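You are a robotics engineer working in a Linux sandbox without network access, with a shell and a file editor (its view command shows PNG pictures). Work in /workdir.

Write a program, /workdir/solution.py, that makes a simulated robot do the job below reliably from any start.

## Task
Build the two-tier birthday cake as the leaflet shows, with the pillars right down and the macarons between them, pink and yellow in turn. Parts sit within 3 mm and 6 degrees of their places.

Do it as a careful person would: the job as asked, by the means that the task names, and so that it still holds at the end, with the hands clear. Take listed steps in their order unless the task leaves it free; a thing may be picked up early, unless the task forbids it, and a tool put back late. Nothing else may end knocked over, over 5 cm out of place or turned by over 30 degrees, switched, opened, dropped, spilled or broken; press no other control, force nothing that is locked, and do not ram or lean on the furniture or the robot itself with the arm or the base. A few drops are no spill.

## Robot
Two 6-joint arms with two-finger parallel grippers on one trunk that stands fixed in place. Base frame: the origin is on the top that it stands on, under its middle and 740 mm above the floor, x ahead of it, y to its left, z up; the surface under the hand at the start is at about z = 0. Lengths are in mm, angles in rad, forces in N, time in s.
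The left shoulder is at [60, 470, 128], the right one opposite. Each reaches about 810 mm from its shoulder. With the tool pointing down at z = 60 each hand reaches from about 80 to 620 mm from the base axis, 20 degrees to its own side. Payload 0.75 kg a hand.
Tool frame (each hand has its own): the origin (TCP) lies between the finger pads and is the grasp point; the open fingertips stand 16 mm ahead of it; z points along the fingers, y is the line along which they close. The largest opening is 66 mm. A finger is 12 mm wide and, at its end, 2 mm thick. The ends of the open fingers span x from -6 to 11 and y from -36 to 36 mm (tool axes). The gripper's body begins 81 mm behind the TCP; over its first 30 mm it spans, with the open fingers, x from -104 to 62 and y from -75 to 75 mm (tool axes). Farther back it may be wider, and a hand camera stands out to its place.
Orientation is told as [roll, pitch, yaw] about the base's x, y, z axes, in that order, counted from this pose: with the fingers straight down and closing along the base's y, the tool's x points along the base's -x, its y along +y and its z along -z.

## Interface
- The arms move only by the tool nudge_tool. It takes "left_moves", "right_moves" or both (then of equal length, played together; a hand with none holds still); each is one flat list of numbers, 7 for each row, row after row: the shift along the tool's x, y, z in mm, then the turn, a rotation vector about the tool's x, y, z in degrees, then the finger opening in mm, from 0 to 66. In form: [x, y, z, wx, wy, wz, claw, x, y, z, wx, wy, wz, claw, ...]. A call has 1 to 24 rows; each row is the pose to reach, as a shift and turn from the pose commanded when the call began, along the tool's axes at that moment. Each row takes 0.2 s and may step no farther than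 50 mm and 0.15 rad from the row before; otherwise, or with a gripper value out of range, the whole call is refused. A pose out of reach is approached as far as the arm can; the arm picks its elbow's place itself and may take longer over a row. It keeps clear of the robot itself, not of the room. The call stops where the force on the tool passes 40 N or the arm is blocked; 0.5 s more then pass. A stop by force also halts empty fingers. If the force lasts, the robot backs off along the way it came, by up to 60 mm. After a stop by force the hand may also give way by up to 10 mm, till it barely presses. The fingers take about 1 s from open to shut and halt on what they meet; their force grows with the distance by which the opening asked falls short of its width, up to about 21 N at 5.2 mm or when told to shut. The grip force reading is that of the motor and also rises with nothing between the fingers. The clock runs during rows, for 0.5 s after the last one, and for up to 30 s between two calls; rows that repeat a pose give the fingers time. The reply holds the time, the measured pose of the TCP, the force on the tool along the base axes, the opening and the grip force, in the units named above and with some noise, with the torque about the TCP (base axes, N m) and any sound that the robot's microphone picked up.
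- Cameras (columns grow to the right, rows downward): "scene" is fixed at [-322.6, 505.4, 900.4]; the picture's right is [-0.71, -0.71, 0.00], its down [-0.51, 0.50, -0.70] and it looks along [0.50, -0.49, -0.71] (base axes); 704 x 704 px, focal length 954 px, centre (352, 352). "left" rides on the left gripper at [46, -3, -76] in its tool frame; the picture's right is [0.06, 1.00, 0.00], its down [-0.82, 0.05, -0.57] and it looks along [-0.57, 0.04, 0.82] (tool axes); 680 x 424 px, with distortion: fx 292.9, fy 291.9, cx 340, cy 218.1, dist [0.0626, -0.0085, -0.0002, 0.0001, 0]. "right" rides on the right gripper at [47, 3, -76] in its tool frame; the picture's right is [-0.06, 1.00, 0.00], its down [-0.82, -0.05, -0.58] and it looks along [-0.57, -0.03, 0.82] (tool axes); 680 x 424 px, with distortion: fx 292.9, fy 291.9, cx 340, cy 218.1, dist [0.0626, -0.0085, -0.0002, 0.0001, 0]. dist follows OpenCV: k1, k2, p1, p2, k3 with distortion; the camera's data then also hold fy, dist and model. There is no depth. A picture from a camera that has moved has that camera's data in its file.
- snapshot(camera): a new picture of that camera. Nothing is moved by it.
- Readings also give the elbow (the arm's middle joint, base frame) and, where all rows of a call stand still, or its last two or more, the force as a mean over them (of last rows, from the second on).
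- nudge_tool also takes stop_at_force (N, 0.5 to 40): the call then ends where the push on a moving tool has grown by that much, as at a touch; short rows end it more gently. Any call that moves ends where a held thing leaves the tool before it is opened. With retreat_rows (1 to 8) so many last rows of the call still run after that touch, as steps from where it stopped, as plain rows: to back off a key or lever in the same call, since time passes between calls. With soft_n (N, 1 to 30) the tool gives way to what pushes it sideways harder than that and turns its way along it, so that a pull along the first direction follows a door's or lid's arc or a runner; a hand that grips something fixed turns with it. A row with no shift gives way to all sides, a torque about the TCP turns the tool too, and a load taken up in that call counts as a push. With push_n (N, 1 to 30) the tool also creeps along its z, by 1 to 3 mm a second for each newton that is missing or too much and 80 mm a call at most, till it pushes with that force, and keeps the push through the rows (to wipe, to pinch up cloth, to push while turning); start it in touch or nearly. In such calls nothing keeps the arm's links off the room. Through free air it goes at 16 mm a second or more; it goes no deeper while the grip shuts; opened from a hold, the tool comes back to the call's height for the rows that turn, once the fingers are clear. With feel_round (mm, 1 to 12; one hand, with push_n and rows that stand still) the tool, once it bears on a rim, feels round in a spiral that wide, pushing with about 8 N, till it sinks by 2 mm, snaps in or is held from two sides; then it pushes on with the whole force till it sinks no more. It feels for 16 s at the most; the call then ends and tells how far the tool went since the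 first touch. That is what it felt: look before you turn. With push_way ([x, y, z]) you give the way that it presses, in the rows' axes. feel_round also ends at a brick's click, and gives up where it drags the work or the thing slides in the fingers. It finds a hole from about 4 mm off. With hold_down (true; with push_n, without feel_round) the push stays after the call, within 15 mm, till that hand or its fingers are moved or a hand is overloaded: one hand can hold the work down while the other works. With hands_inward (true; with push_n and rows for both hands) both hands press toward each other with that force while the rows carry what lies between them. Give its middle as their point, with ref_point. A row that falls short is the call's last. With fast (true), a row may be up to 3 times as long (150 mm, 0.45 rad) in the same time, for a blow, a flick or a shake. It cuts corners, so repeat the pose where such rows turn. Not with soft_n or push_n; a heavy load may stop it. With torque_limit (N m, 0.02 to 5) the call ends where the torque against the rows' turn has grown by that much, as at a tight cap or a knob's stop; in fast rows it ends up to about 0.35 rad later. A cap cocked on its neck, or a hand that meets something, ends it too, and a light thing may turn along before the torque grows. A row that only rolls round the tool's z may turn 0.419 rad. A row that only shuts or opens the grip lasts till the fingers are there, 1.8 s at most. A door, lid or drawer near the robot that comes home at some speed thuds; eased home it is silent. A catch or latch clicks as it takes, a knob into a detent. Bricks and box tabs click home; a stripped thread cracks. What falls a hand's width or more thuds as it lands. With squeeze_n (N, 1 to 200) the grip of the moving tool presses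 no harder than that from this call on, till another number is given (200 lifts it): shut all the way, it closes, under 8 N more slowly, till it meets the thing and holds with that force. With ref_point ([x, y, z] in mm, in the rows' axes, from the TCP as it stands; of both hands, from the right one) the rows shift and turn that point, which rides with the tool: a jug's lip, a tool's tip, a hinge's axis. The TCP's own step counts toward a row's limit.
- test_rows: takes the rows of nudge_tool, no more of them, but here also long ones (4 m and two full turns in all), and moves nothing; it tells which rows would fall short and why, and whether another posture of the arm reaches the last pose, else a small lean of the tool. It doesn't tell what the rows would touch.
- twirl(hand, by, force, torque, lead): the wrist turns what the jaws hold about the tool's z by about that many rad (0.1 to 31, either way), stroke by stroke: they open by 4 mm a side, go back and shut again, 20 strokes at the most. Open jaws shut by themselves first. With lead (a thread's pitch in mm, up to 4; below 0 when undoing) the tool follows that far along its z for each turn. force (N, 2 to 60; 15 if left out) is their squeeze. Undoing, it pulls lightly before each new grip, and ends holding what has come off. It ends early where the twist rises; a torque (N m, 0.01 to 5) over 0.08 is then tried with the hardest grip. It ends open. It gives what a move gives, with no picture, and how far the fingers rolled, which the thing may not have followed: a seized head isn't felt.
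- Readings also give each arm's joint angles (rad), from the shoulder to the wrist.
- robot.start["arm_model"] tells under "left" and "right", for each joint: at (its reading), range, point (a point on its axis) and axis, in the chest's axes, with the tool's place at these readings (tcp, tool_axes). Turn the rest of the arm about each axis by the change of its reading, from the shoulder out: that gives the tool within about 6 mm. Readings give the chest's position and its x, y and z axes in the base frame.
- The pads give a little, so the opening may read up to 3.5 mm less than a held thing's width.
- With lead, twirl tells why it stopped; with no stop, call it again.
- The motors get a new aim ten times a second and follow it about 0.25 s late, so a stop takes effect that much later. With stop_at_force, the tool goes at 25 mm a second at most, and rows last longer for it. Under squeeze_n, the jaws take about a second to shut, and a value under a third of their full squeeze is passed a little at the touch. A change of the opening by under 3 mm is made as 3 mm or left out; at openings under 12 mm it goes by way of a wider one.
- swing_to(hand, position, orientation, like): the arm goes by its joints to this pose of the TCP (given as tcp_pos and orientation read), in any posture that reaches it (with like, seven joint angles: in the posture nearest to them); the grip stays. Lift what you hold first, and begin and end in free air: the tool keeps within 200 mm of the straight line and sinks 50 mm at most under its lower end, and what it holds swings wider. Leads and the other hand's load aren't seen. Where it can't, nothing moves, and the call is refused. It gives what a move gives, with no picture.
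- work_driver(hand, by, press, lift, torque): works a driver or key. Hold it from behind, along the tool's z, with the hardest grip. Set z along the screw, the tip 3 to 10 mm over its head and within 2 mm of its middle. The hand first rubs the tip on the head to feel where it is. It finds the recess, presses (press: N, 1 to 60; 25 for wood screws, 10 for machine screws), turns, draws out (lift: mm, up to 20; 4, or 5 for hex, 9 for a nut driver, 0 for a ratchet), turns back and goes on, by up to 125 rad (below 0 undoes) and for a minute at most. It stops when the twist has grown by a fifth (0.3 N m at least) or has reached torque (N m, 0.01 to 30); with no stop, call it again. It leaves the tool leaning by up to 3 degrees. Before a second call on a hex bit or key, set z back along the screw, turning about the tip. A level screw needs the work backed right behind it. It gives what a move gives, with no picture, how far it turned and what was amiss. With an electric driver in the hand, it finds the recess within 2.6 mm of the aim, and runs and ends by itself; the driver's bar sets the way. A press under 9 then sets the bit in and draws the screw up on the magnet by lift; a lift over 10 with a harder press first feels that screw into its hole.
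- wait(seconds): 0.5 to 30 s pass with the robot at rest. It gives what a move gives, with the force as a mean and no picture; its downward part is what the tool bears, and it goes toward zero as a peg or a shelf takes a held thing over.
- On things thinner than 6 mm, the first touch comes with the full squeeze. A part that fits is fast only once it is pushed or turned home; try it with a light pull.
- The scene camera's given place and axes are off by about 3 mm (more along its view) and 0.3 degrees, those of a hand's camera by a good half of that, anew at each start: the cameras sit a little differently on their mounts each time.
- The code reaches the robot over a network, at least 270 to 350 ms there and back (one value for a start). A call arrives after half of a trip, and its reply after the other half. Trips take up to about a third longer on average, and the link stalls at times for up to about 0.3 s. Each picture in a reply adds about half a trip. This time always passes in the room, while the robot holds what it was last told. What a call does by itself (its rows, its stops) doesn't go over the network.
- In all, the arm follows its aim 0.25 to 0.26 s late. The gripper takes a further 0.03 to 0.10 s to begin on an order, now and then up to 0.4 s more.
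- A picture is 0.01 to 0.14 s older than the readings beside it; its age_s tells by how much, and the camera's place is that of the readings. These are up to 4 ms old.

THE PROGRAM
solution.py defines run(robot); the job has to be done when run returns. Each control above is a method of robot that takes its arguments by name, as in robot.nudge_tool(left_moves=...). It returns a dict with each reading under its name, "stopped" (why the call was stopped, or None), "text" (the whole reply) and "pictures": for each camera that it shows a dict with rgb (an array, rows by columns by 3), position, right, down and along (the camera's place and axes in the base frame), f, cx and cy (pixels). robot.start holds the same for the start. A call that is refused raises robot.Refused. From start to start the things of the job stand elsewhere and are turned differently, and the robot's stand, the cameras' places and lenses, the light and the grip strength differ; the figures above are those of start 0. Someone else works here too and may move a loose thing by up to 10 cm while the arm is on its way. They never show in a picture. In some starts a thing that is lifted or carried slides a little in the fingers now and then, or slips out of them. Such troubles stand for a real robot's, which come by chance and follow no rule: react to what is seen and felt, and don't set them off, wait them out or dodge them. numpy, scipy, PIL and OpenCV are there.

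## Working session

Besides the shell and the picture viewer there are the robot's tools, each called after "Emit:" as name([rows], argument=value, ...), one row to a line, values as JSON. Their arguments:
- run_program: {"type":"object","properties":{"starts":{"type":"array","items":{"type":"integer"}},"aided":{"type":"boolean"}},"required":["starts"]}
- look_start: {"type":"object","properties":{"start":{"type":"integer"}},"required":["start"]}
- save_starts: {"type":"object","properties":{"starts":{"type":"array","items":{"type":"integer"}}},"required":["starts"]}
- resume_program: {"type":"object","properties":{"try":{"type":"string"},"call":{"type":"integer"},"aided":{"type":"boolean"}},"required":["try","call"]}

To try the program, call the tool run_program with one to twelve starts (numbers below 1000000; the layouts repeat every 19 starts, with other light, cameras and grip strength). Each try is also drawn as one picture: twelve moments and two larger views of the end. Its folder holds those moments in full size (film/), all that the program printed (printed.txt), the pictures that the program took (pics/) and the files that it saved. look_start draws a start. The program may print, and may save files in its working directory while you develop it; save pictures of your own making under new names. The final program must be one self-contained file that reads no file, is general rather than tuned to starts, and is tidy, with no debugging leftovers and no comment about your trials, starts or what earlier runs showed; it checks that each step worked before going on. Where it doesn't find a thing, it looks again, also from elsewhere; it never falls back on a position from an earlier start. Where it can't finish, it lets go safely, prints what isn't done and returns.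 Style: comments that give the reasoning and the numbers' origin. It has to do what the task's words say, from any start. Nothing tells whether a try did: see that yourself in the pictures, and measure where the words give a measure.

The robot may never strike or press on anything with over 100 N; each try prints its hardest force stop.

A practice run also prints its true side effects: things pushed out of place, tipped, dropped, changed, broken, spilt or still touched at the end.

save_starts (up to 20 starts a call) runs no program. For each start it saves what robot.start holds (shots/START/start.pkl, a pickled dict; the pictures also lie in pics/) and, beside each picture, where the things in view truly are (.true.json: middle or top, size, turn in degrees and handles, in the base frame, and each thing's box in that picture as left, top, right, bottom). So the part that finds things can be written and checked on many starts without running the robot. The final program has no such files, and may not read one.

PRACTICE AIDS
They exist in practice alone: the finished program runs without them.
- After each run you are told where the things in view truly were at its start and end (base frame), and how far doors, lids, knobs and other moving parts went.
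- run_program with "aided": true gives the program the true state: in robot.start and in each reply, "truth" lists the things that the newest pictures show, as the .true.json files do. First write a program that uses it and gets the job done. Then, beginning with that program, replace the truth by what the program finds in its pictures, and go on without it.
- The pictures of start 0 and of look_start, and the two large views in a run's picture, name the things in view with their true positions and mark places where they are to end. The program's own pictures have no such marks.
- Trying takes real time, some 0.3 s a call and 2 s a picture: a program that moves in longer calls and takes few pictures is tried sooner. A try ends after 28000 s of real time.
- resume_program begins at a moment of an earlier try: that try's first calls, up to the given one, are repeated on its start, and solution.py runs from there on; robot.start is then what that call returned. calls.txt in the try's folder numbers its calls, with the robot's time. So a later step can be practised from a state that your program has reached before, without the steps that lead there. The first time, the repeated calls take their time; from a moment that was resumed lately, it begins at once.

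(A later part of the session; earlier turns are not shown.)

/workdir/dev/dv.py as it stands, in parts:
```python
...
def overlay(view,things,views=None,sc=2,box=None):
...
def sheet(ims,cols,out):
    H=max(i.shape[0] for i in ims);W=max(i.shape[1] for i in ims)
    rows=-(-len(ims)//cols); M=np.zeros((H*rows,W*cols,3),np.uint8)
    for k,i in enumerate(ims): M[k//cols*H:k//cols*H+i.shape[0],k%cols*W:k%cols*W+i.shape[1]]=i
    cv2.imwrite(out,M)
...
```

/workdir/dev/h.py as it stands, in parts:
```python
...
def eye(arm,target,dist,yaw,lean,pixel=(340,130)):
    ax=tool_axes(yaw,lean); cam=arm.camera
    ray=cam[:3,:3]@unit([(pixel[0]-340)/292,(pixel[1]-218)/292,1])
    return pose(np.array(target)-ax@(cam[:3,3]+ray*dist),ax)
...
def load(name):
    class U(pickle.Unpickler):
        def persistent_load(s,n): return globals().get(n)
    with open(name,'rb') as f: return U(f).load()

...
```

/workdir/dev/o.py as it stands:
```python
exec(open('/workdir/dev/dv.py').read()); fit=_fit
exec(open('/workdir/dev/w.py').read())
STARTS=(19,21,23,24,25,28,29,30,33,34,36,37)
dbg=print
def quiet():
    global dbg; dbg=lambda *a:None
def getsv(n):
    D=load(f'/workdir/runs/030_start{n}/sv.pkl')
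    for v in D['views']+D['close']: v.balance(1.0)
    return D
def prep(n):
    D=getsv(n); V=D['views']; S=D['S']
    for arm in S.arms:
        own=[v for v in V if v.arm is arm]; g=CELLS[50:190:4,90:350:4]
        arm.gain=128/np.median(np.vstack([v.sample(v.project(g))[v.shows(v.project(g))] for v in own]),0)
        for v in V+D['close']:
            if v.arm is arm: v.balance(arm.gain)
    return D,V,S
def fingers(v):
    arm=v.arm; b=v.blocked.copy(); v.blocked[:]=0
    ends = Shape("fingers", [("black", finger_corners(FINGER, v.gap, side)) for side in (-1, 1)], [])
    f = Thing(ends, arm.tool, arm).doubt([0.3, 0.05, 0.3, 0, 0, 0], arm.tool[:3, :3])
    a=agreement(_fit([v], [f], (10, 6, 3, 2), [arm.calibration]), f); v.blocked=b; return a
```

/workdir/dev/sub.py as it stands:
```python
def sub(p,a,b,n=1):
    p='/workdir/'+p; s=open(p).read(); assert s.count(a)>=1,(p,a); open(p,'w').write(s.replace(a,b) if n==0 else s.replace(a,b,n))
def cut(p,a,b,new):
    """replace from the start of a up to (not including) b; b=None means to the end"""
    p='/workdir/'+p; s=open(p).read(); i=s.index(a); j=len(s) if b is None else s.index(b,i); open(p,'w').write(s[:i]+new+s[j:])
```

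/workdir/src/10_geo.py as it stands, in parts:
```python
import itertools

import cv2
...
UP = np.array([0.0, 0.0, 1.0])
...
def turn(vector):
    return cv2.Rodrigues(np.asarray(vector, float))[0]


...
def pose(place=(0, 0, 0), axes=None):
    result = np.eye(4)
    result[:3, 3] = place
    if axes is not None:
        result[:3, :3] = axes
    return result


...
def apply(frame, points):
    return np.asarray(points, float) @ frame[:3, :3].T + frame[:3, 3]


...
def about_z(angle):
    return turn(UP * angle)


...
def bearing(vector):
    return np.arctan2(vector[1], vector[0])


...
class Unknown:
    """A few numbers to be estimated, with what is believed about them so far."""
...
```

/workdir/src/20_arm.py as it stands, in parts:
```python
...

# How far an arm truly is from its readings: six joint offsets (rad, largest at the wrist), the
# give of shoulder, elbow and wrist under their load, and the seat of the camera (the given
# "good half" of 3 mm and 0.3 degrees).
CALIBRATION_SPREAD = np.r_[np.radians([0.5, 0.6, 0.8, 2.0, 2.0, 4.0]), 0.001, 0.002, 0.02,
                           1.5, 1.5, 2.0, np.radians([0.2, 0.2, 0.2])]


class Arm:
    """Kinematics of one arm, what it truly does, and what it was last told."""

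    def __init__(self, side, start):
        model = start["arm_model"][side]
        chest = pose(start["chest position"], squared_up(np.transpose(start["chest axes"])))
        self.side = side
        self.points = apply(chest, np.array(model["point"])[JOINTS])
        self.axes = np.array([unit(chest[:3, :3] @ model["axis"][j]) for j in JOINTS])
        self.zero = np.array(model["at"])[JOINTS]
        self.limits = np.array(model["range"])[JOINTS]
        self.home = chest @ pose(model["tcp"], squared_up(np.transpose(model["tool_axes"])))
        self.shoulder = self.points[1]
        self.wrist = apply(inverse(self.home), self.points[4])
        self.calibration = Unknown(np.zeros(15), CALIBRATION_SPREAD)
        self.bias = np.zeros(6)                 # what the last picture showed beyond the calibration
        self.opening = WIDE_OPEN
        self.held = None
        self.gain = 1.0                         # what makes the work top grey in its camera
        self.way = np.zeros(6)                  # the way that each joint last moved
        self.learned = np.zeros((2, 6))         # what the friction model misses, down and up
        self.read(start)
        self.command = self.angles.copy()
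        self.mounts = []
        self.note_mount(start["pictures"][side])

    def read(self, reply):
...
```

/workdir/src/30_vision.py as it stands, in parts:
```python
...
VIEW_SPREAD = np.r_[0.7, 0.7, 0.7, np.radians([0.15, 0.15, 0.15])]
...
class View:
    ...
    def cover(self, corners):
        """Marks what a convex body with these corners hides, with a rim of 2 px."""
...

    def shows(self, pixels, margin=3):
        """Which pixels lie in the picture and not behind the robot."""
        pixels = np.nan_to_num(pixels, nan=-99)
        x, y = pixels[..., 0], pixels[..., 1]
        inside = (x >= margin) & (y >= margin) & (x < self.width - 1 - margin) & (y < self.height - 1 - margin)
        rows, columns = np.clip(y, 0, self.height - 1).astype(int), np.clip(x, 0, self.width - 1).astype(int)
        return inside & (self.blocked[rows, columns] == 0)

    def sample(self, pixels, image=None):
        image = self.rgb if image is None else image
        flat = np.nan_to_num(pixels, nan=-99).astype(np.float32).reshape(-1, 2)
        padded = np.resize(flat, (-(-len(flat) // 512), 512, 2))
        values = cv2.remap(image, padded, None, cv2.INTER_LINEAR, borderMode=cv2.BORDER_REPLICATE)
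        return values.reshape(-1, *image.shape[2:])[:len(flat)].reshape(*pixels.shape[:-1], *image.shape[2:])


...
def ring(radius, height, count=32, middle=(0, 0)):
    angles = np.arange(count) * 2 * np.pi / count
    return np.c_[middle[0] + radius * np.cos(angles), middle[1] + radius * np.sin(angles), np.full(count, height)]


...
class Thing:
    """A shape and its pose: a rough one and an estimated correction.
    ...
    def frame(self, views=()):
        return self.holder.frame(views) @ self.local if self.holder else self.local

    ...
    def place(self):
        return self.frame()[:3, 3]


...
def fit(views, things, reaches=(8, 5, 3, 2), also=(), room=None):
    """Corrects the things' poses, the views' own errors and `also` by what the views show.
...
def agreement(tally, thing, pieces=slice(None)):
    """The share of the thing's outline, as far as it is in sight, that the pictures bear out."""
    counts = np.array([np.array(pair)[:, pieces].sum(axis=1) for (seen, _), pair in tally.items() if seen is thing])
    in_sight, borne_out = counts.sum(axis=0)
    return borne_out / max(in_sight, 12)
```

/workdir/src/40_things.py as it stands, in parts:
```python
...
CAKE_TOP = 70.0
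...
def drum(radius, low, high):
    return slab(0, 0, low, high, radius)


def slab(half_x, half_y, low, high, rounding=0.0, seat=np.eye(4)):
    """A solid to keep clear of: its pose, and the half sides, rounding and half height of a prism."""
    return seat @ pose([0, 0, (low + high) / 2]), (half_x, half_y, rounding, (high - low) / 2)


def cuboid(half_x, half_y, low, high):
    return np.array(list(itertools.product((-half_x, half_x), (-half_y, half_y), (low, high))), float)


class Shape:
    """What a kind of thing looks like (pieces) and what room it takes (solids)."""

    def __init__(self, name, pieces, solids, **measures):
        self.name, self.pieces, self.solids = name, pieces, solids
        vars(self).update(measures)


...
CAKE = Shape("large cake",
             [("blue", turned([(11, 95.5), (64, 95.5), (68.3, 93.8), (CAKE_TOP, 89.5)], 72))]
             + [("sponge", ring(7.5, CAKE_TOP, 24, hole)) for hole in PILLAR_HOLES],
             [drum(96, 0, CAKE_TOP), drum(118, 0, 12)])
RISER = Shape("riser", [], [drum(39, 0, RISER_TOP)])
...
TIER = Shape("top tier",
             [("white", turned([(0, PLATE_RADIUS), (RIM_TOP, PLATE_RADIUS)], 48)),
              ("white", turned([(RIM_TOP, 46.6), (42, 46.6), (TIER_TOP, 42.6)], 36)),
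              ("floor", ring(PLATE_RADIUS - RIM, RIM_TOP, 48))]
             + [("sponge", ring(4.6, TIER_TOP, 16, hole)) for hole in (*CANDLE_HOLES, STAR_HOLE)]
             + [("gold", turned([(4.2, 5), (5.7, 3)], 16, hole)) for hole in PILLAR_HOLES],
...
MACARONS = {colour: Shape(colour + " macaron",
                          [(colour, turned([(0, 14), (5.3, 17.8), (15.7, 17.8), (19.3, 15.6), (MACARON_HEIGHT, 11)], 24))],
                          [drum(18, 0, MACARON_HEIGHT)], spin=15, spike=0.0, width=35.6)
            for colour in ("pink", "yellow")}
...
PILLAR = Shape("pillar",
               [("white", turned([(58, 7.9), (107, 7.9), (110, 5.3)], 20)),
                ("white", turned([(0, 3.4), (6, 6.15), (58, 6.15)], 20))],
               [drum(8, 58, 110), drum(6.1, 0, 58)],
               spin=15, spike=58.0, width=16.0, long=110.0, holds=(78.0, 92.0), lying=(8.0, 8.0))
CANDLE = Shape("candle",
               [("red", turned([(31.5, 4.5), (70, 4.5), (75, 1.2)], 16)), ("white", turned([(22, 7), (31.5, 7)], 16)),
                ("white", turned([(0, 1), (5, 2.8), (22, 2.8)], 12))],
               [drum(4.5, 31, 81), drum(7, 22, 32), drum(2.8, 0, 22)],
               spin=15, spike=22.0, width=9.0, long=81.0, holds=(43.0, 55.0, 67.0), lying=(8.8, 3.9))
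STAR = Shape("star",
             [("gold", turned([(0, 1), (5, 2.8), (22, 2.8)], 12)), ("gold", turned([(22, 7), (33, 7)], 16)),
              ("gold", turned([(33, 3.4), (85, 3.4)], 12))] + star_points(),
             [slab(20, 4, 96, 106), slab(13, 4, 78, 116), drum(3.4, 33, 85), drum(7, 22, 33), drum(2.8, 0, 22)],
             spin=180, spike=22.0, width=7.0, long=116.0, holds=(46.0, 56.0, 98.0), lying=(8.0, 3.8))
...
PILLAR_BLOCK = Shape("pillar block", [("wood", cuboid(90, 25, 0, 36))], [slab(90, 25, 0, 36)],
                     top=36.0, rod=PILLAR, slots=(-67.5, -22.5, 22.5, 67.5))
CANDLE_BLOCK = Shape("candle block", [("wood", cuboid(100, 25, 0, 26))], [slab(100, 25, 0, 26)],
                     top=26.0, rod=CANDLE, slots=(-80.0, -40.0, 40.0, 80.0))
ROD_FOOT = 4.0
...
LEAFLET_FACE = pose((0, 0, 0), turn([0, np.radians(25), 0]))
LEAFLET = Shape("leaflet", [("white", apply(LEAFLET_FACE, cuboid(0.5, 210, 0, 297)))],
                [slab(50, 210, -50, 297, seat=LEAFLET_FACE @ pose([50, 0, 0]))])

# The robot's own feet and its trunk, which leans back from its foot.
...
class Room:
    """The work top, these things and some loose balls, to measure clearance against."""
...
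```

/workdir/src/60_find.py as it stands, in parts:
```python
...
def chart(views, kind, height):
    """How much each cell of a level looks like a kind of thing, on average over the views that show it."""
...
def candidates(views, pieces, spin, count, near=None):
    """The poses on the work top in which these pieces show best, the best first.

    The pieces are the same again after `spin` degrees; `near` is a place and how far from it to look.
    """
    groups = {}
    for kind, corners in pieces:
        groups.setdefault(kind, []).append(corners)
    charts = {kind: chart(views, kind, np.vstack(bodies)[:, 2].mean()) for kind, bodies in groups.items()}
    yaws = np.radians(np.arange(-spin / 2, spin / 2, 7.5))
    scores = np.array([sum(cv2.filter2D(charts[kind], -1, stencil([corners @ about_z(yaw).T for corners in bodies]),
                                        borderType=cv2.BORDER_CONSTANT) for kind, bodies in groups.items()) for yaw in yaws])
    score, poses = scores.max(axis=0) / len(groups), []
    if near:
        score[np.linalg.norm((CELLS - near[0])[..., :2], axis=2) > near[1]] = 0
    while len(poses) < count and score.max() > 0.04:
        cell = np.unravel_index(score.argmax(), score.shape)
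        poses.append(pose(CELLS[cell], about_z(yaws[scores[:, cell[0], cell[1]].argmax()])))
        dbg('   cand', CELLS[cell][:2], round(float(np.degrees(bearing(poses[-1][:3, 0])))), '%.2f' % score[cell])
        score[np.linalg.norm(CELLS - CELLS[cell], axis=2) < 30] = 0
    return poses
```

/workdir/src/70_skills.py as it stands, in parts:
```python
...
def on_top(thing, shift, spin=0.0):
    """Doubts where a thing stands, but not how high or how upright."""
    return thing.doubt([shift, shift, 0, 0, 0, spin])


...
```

```bash
cd /workdir && python3 - <<'E'
import sys; sys.path.insert(0,'/workdir/dev')
from sub import *
sub('src/10_geo.py','import itertools\n','import copy\nimport itertools\n')
cut('src/20_arm.py','# How far an arm truly is from its readings','class Arm:','''# How far an arm truly is from its readings: six joint offsets (rad, largest at the wrist), the
# give of shoulder, elbow and wrist under their load, and the seat of the camera (the given
# "good half" of 3 mm and 0.3 degrees). The usual values are this robot's, as its cameras see it.
USUAL_CALIBRATION = np.r_[np.zeros(7), -0.0013, 0.005, 0, -1.0, np.zeros(4)]
CALIBRATION_SPREAD = np.r_[np.radians([0.9, 0.7, 0.8, 2.0, 2.0, 3.0]), 0.001, 0.002, 0.008,
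                           1.5, 1.5, 2.0, np.radians([0.2, 0.2, 0.2])]


''')
sub('src/20_arm.py','Unknown(np.zeros(15), CALIBRATION_SPREAD)','Unknown(USUAL_CALIBRATION, CALIBRATION_SPREAD)')
sub('src/30_vision.py','''    def shows(self, pixels, margin=3):''','''    def without(self, things):
        """The same view with these things masked out."""
        view = copy.copy(self)
        view.blocked = self.blocked.copy()
        for thing in things:
            for seat, (half_x, half_y, rounding, half_height) in thing.shape.solids:
                corners = cuboid(half_x, half_y, -half_height, half_height)[:, None] + ring(rounding, 0, 16)
                view.cover(apply(thing.frame() @ seat, corners.reshape(-1, 3)))
        return view

    def shows(self, pixels, margin=3):''')
sub('src/40_things.py','''LEAFLET = Shape("leaflet", [("white", apply(LEAFLET_FACE, cuboid(0.5, 210, 0, 297)))],
                [slab(50, 210, -50, 297, seat=LEAFLET_FACE @ pose([50, 0, 0]))])''','''LEAFLET = Shape("leaflet", [("white", apply(LEAFLET_FACE, cuboid(0.5, 210, 0, 297)))],
                [slab(50, 210, -50, 297, seat=LEAFLET_FACE @ pose([50, 0, 0]))],
                marks=[("white", cuboid(45, 210, 0, 10) + [45, 0, 0])], spin=45)''')
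sub('src/40_things.py','''        self.name, self.pieces, self.solids = name, pieces, solids
''','''        self.name, self.pieces, self.solids, self.marks = name, pieces, solids, pieces
''')
sub('src/40_things.py','"""What a kind of thing looks like (pieces) and what room it takes (solids)."""','"""What a kind of thing looks like (pieces), what it is sought by (marks) and what room it takes (solids)."""')
sub('src/40_things.py','[drum(96, 0, CAKE_TOP), drum(118, 0, 12)])','[drum(96, 0, CAKE_TOP), drum(118, 0, 12)], spin=90)')
sub('src/40_things.py','top=36.0, rod=PILLAR,','spin=180, rod=PILLAR,')
sub('src/40_things.py','top=26.0, rod=CANDLE,','spin=180, rod=CANDLE,')
E
cat > dev/f4.py <<'E'
exec(open("/workdir/dev/o.py").read())
def fresh(V,k=1):
    for v in V: v.error=Unknown(np.zeros(6),VIEW_SPREAD*k)
def lying(shape):
    a,b=shape.lying
    return pose([-shape.long/2,0,a],turn([0,np.pi/2+(a-b)/shape.long,0])@about_z(np.pi/2))
def find(V,known,shape,rest,spin,count,marks=None):
    W=[v.without(known) for v in V]; room=Room(known); out=[]
    for f in candidates(W,[(k,apply(rest,c)) for k,c in marks or shape.marks],spin,count):
        fresh(V,2); t=on_top(Thing(shape,f@rest),6,0.08*(spin>15)); ta=fit(V,[t],(10,5,3,2),room=Room(known+[t])); a=agreement(ta,t)
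        out.append((a,t)); dbg('      ->',shape.name,t.place[:2],'%.0f'%np.degrees(bearing(t.frame()[:3,0])),'agree %.2f'%a, sum(v[1].sum() for v in ta.values()))
    fresh(V); return sorted(out,key=lambda o:-o[0])
for n in [int(a) for a in sys.argv[1:]] or STARTS:
    D,V,S=prep(n); T=D['truth']; t0=time.time()
    for a in S.arms: a.calibration=Unknown(USUAL_CALIBRATION,CALIBRATION_SPREAD)
    [fingers(V[k]) for k in (0,5)]; known=S.things[:1]
    tr=lambda nm:print('TRUE',nm,[(t['centre'][:2],t['yaw']) for t in T.get(nm,[])])
    print('=====',n); tr('large blue cake')
    cake=Thing(CAKE,candidates(V,CAKE.pieces[:1],7,1)[0]); cake.pieces=CAKE.pieces[:1]; on_top(cake,20)
    keep=[copy.deepcopy(a.calibration) for a in S.arms]
    ta=fit(V,[cake],(36,24,14,8,5,3),[a.calibration for a in S.arms]); print('   coarse',cake.place,'%.2f'%agreement(ta,cake))
    cake=find(V,known,CAKE,np.eye(4),90,1)[0][1]; known.append(cake)
    known.append(find(V,known,LEAFLET,np.eye(4),45,2)[0][1])
    tr('small white cake'); known.append(find(V,known,TIER,pose(UP*50),90,3,TIER.pieces[1:2]+TIER.pieces[3:])[0][1])
    for sh in (PILLAR_BLOCK,CANDLE_BLOCK):
        tr(sh.name); marks=sh.pieces+[(sh.rod.pieces[0][0],sh.rod.pieces[0][1]+[s,0,ROD_FOOT]) for s in sh.slots]
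        known.append(find(V,known,sh,np.eye(4),180,2,marks)[0][1])
    for c,sh in MACARONS.items():
        tr(sh.name); known+=[t for a,t in find(V,known,sh,np.eye(4),7,3)[:2]]
    tr('gold star topper'); known.append(find(V,known,STAR,lying(STAR),360,2)[0][1])
    print('   %.1fs'%(time.time()-t0))
E
cd dev && time python3 f4.py 19 21 23
```

```text
===== 19
TRUE large blue cake [([265.0, -46.0], -90.0)]
   cand [288. -48.] -4 0.45
   coarse [279.59 -45.12  -0.  ] 0.75
   cand [279. -42.] 0 0.41
      -> large cake [278.16 -45.36] 0 agree 0.82 982
   cand [ -90. -234.] 0 0.37
   cand [ -90. -204.] 0 0.37
      -> leaflet [ -87.52 -233.62] 0 agree 0.20 11
      -> leaflet [ -87.64 -203.99] 0 agree 0.11 6
TRUE small white cake [([299.0, -274.0], -106.0)]
   cand [ 309. -276.] -15 0.28
   cand [ 747. -267.] 38 0.16
   cand [ 732. -402.] -15 0.15
      -> top tier [ 308.16 -277.87] -17 agree 0.82 1470
      -> top tier [ 745.48 -265.68] 36 agree 0.13 68
      -> top tier [ 736.5  -396.66] -12 agree 0.14 62
TRUE pillar block [([57.0, 175.0], -125.0)]
   cand [366. 222.] -60 0.27
   cand [ 72. 165.] 68 0.27
      -> pillar block [369.25 217.27] -62 agree 0.59 337
      -> pillar block [ 67.72 173.98] 56 agree 0.65 191
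TRUE candle block [([363.0, 203.0], -64.0)]
   cand [375. 207.] -60 0.42
   cand [396. 171.] -60 0.30
      -> candle block [374.12 207.26] -63 agree 0.85 540
      -> candle block [387.86 178.57] -63 agree 0.65 393
TRUE pink macaron [([67.0, -107.0], -16.0), ([261.0, -478.0], -76.0)]
   cand [  84. -105.] -4 0.67
   cand [ 270. -483.] -4 0.47
   cand [ 528. -207.] -4 0.10
      -> pink macaron [  82.8  -105.87] -4 agree 0.50 52
      -> pink macaron [ 271.14 -483.32] -3 agree 0.88 36
      -> pink macaron [ 528. -207.] -4 agree 0.00 0
TRUE yellow macaron [([204.0, -205.0], -86.0), ([214.0, -386.0], 76.0)]
   cand [ 216. -207.] -4 0.78
   cand [ 225. -387.] -4 0.54
   cand [225. 444.] -4 0.37
      -> yellow macaron [ 215.38 -204.06] -4 agree 0.91 75
      -> yellow macaron [ 223.67 -386.41] -3 agree 0.93 90
      -> yellow macaron [224.47 445.96] -4 agree 0.20 22
TRUE gold star topper [([211.0, 407.0], 178.0)]
   cand [216. 408.] 90 0.34
   cand [198. 447.] 15 0.27
      -> star [216.17 352.16] 179 agree 0.74 294
      -> star [139.19 432.82] 105 agree 0.25 75
   6.0s
===== 21
TRUE large blue cake [([292.0, -92.0], 86.0)]
   cand [306. -99.] -4 0.55
   coarse [305.74 -92.87  -0.  ] 0.89
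   cand [306. -90.] -7 0.40
      -> large cake [304.9  -92.39] -5 agree 0.83 1054
   cand [687. -33.] 0 0.43
   cand [684.   6.] 0 0.41
      -> leaflet [681.18 -32.57] 1 agree 0.54 128
      -> leaflet [680.47  -2.42] -0 agree 0.37 80
TRUE small white cake [([380.0, -386.0], -110.0)]
   cand [ 387. -393.] -23 0.32
   cand [ 405. -417.] 7 0.16
   cand [-45. 615.] -45 0.14
      -> top tier [ 383.44 -391.37] -21 agree 0.82 1089
      -> top tier [ 405.55 -414.6 ] 9 agree 0.21 259
      -> top tier [-51.31 607.43] -45 agree 0.07 12
TRUE pillar block [([309.0, 151.0], -84.0)]
   cand [321. 150.] -82 0.43
   cand [327. 108.] -82 0.32
      -> pillar block [319.65 152.59] -84 agree 0.73 546
      -> pillar block [324.97 116.36] -83 agree 0.48 325
TRUE candle block [([404.0, 169.0], -86.0)]
   cand [417. 171.] -82 0.44
   cand [423. 132.] -82 0.33
      -> candle block [415.57 171.92] -85 agree 0.77 409
      -> candle block [418.67 141.14] -85 agree 0.61 312
TRUE pink macaron [([260.0, -258.0], -117.0), ([197.0, -382.0], -125.0)]
   cand [ 267. -261.] -4 0.88
   cand [ 204. -384.] -4 0.60
   cand [450. 351.] -4 0.06
      -> pink macaron [ 268.28 -259.67] -4 agree 0.77 82
      -> pink macaron [ 203.12 -383.39] -4 agree 0.79 85
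      -> pink macaron [450. 351.] -4 agree 0.00 0
TRUE yellow macaron [([357.0, -297.0], -61.0), ([281.0, -448.0], -112.0)]
   cand [ 369. -300.] -4 0.70
   cand [ 294. -453.] -4 0.47
   cand [ 522. -105.] -4 0.47
      -> yellow macaron [ 368.4 -302.2] -4 agree 0.82 77
      -> yellow macaron [ 289.64 -452.18] -3 agree 0.83 38
      -> yellow macaron [ 519.9  -107.29] -4 agree 0.27 21
TRUE gold star topper [([491.0, -70.0], 39.0)]
   cand [507. -75.] -53 0.74
   cand [ 549. -129.] 128 0.40
      -> star [472.53 -30.7 ] 38 agree 0.87 275
      -> star [ 582.88 -175.26] -143 agree 0.27 86
   6.1s
===== 23
TRUE large blue cake [([368.0, 6.0], -96.0)]
   cand [366.  15.] -4 0.42
   coarse [372.17   5.46  -0.  ] 0.83
   cand [372.   6.] -7 0.39
      -> large cake [371.95   5.87] -6 agree 0.81 946
   cand [684.  45.] 0 0.38
   cand [684.  15.] 0 0.32
      -> leaflet [700.35  49.75] -6 agree 0.66 90
      -> leaflet [683.2   20.35] -2 agree 0.22 58
TRUE small white cake [([370.0, -272.0], -71.0)]
   cand [ 369. -276.] 15 0.30
   cand [ 378. -306.] 15 0.15
   cand [ 120. -627.] 30 0.14
      -> top tier [ 367.9  -275.62] 18 agree 0.84 1340
      -> top tier [ 378.46 -303.37] 19 agree 0.24 334
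      -> top tier [ 122.13 -626.87] 30 agree 0.01 3
TRUE pillar block [([324.0, 254.0], -85.0)]
   cand [327. 255.] -82 0.47
   cand [330. 213.] -90 0.38
      -> pillar block [328.4  256.21] -85 agree 0.78 451
      -> pillar block [330.85 228.29] -85 agree 0.57 295
TRUE candle block []
   cand [441. 255.] -82 0.52
   cand [447. 216.] -82 0.33
      -> candle block [439.29 254.92] -82 agree 0.78 308
      -> candle block [443.4  229.63] -82 agree 0.56 213
TRUE pink macaron [([137.0, -96.0], -107.0), ([381.0, -388.0], 115.0)]
   cand [ 378. -393.] -4 0.83
   cand [141. -96.] -4 0.79
   cand [492. 309.] -4 0.15
      -> pink macaron [ 377.68 -392.89] -3 agree 0.76 57
      -> pink macaron [138.92 -95.11] -4 agree 0.68 106
      -> pink macaron [492. 309.] -4 agree 0.00 0
TRUE yellow macaron [([203.0, -185.0], -84.0), ([270.0, -257.0], -82.0)]
   cand [ 204. -186.] -4 0.82
   cand [ 270. -258.] -4 0.80
   cand [279. 447.] -4 0.42
      -> yellow macaron [ 203.38 -184.64] -3 agree 0.86 115
      -> yellow macaron [ 269.51 -258.59] -4 agree 0.88 137
      -> yellow macaron [280.79 446.02] -4 agree 0.25 23
TRUE gold star topper [([304.0, 435.0], -116.0)]
   cand [312. 438.] 150 0.54
   cand [249. 462.] -15 0.39
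      -> star [361.36 412.61] -116 agree 0.62 187
      -> star [193.2  486.09] 70 agree 0.18 61
   6.0s
real	0m18.816s
user	0m18.994s
sys	0m0.378s
```

```bash
cd /workdir/dev && cat > f5.py <<'E'
exec(open("/workdir/dev/o.py").read()); quiet()
ims=[]
for n in STARTS:
    D,V,S=prep(n); T=D['truth']
    for a in S.arms: a.calibration=Unknown(USUAL_CALIBRATION,CALIBRATION_SPREAD)
    [fingers(V[k]) for k in (0,5)]
    cake=Thing(CAKE,candidates(V,CAKE.pieces[:1],7,1)[0]); cake.pieces=CAKE.pieces[:1]; on_top(cake,20)
    ta=fit(V,[cake],(36,24,14,8,5,3),[a.calibration for a in S.arms])
    c=chart([v.without([cake]) for v in V],'white',10)
    ims.append(cv2.cvtColor(np.uint8(c[::-1,::-1]*255),cv2.COLOR_GRAY2BGR))
    L=[t for f in glob.glob(f'/workdir/shots/{n%19}/pics/*.true.json') for t in json.load(open(f))['things'] if 'leaf' in t['name']]
    print(n,[(t['centre'],t['size'],t['yaw'],t.get('tilt')) for t in L][:1])
sheet(ims,4,'/workdir/v/a.jpg')
E
python3 f5.py
```

```text
19 []
21 []
23 []
24 [([544.0, -50.0, 133.0], [420.0, 193.0, 265.0], -89.0, 0)]
25 []
28 []
29 []
30 []
33 [([479.0, 13.0, 133.0], [420.0, 193.0, 265.0], -98.0, 0)]
34 [([605.0, 0.0, 133.0], [420.0, 193.0, 265.0], -91.0, 0)]
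36 []
37 [([494.0, 95.0, 133.0], [420.0, 193.0, 265.0], -93.0, 0)]
```

View /workdir/v/a.jpg

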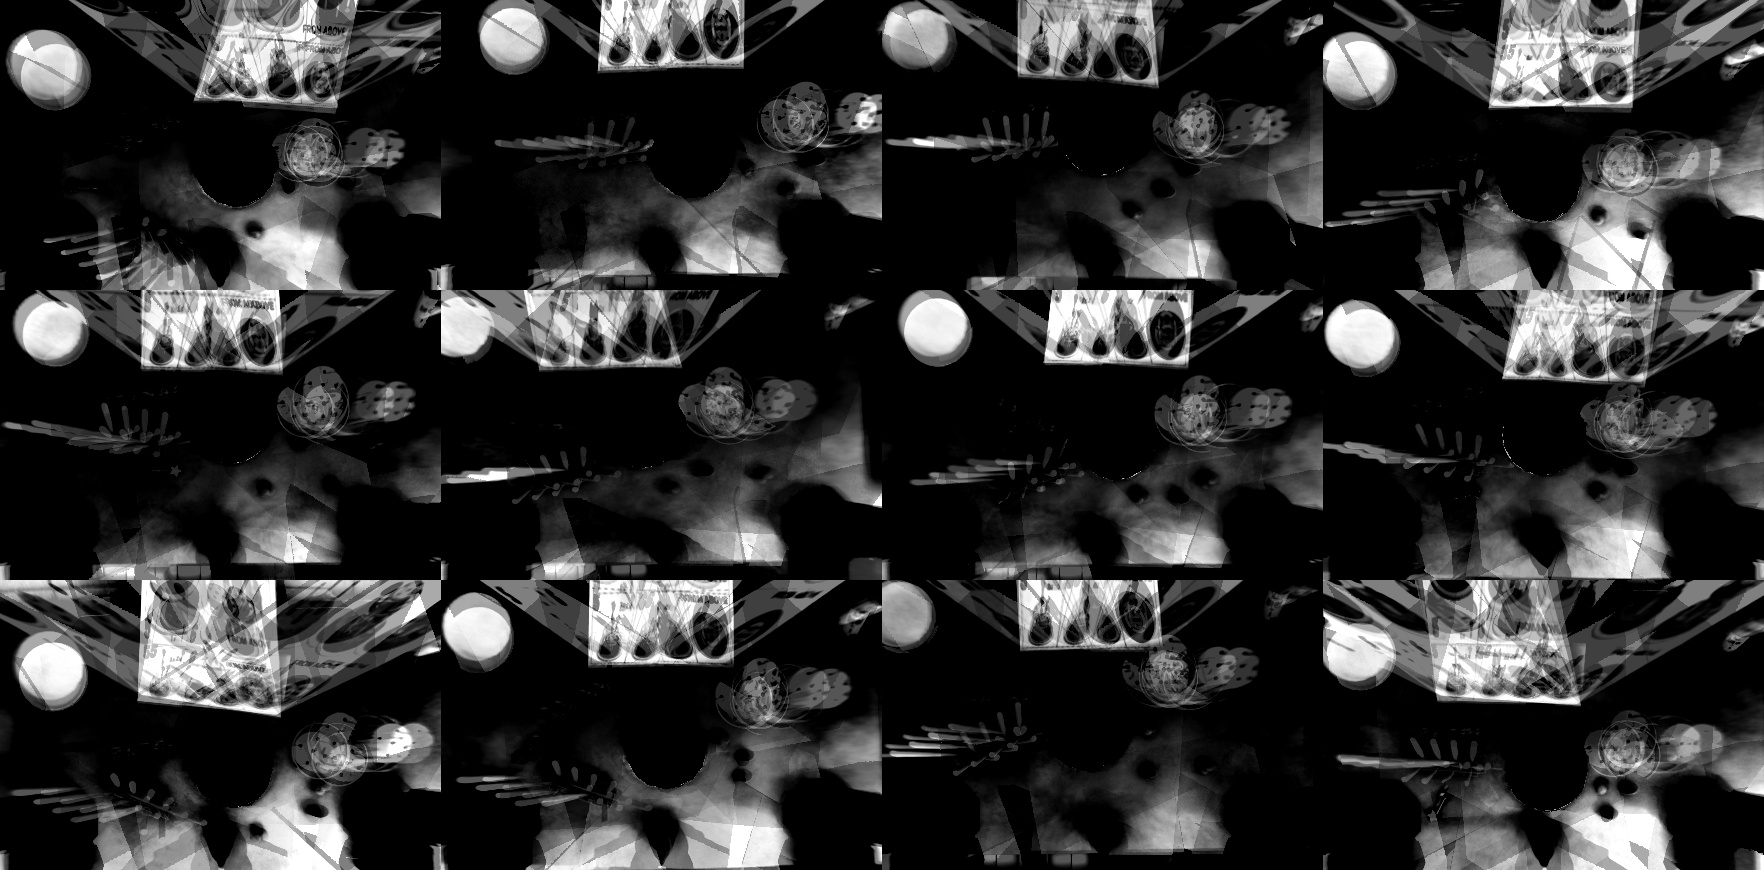

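```bash
cd /workdir && python3 - <<'E'
import sys; sys.path.insert(0,'/workdir/dev')
from sub import *
sub('src/40_things.py','marks=[("white", cuboid(45, 210, 0, 10) + [45, 0, 0])], spin=45)','marks=[("white", cuboid(9, 210, 0, 8) + [9, 0, 0])], spin=45)')
sub('src/60_find.py','cv2.BORDER_CONSTANT','cv2.BORDER_REPLICATE')
E
cat > dev/f6.py <<'E'
exec(open("/workdir/dev/f4.py").read().split('for n in [int')[0])
ims=[]
for n in STARTS:
    D,V,S=prep(n); T=D['truth']; known=S.things[:1]
    for a in S.arms: a.calibration=Unknown(USUAL_CALIBRATION,CALIBRATION_SPREAD)
    [fingers(V[k]) for k in (0,5)]
    cake=Thing(CAKE,candidates(V,CAKE.pieces[:1],7,1)[0]); cake.pieces=CAKE.pieces[:1]; on_top(cake,20)
    ta=fit(V,[cake],(36,24,14,8,5,3),[a.calibration for a in S.arms]); known.append(cake)
    L=find(V,known,LEAFLET,np.eye(4),45,3)[0][1]
    if n in (19,33,37):
        fresh(V,2); fit(V,[on_top(L,3,.03)],(10,5,3,2))
        ims+=[overlay(V[k],[L],sc=1) for k in (1,3,6)]
sheet(ims,3,'/workdir/v/a.jpg')
E
cd dev; python3 f6.py | grep -v "^   cand.* -4 "
```

```text
   cand [ 477. -138.] 0 0.29
   cand [ 477. -168.] 0 0.29
   cand [ 477. -198.] 0 0.27
      -> leaflet [ 474.44 -134.22] -2 agree 0.66 250
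      -> leaflet [ 473.7  -166.68] -1 agree 0.47 157
      -> leaflet [ 471.99 -197.67] -1 agree 0.40 139
   cand [585. -24.] 0 0.33
   cand [585.   6.] 0 0.31
   cand [585. -81.] 0 0.30
      -> leaflet [582.19 -22.67] 1 agree 0.88 253
      -> leaflet [581.28  -2.23] 1 agree 0.63 180
      -> leaflet [581.94 -80.09] 0 agree 0.52 150
   cand [342. 531.] 0 0.42
   cand [342. 492.] 0 0.42
   cand [342. 603.] 0 0.41
      -> leaflet [342.59 524.64] -0 agree 0.15 24
      -> leaflet [343.2  486.01] -0 agree 0.20 36
      -> leaflet [343.63 604.38] -2 agree 0.21 23
   cand [465. -54.] 0 0.53
   cand [465. -24.] 0 0.50
   cand [465. -84.] 0 0.48
      -> leaflet [458.59 -56.18] 0 agree 0.80 343
      -> leaflet [458.83 -26.32] 0 agree 0.51 214
      -> leaflet [458.45 -87.27] 0 agree 0.51 205
   cand [549.  27.] 0 0.28
   cand [549.  -3.] 0 0.27
   cand [366. 660.] 0 0.25
      -> leaflet [539.66  25.03] -2 agree 0.89 294
      -> leaflet [540.42   3.86] -2 agree 0.52 171
      -> leaflet [369.71 659.53] -6 agree 0.11 14
   cand [204. 660.] 0 0.38
   cand [216. 489.] 7 0.38
   cand [213. 519.] 7 0.37
      -> leaflet [201.2  661.73] 2 agree 0.43 30
      -> leaflet [213.21 495.8 ] 7 agree 0.26 47
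      -> leaflet [211.26 521.65] 7 agree 0.22 38
   cand [567. -42.] 0 0.46
   cand [567. -72.] 0 0.42
   cand [567. -12.] 0 0.42
      -> leaflet [563.53 -39.55] -2 agree 0.84 232
      -> leaflet [562.08 -69.65] -2 agree 0.51 142
      -> leaflet [563.4  -13.28] -3 agree 0.69 144
   cand [513. -96.] 0 0.34
   cand [ 513. -126.] 0 0.32
   cand [ 513. -156.] 0 0.30
      -> leaflet [509.76 -96.24] -2 agree 0.79 288
      -> leaflet [ 512.02 -122.72] -1 agree 0.45 180
      -> leaflet [ 508.88 -159.93] -2 agree 0.41 165
   cand [402.  36.] -7 0.46
   cand [399.   6.] -7 0.43
   cand [393. -27.] -7 0.42
      -> leaflet [395.7   34.99] -7 agree 0.69 387
      -> leaflet [393.08   8.84] -8 agree 0.46 251
      -> leaflet [389.12 -27.61] -7 agree 0.40 209
   cand [534.   6.] 0 0.44
   cand [534. -24.] 0 0.41
   cand [534.  36.] 0 0.41
      -> leaflet [530.81   7.25] -0 agree 0.77 254
      -> leaflet [529.62 -17.43] -1 agree 0.65 208
      -> leaflet [529.81  33.7 ] 0 agree 0.50 163
   cand [579.  60.] 0 0.29
   cand [579.  90.] 0 0.28
   cand [579.  30.] 0 0.28
      -> leaflet [576.6   59.99] 1 agree 0.60 189
      -> leaflet [575.27  94.24] 1 agree 0.56 179
      -> leaflet [577.13  28.8 ] 1 agree 0.88 281
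   cand [417.  81.] 0 0.44
   cand [417. 111.] 0 0.43
   cand [414.  51.] 0 0.43
      -> leaflet [413.02  88.05] -3 agree 0.58 293
      -> leaflet [414.26 106.15] -3 agree 0.66 253
      -> leaflet [412.02  50.7 ] -3 agree 0.42 180
```

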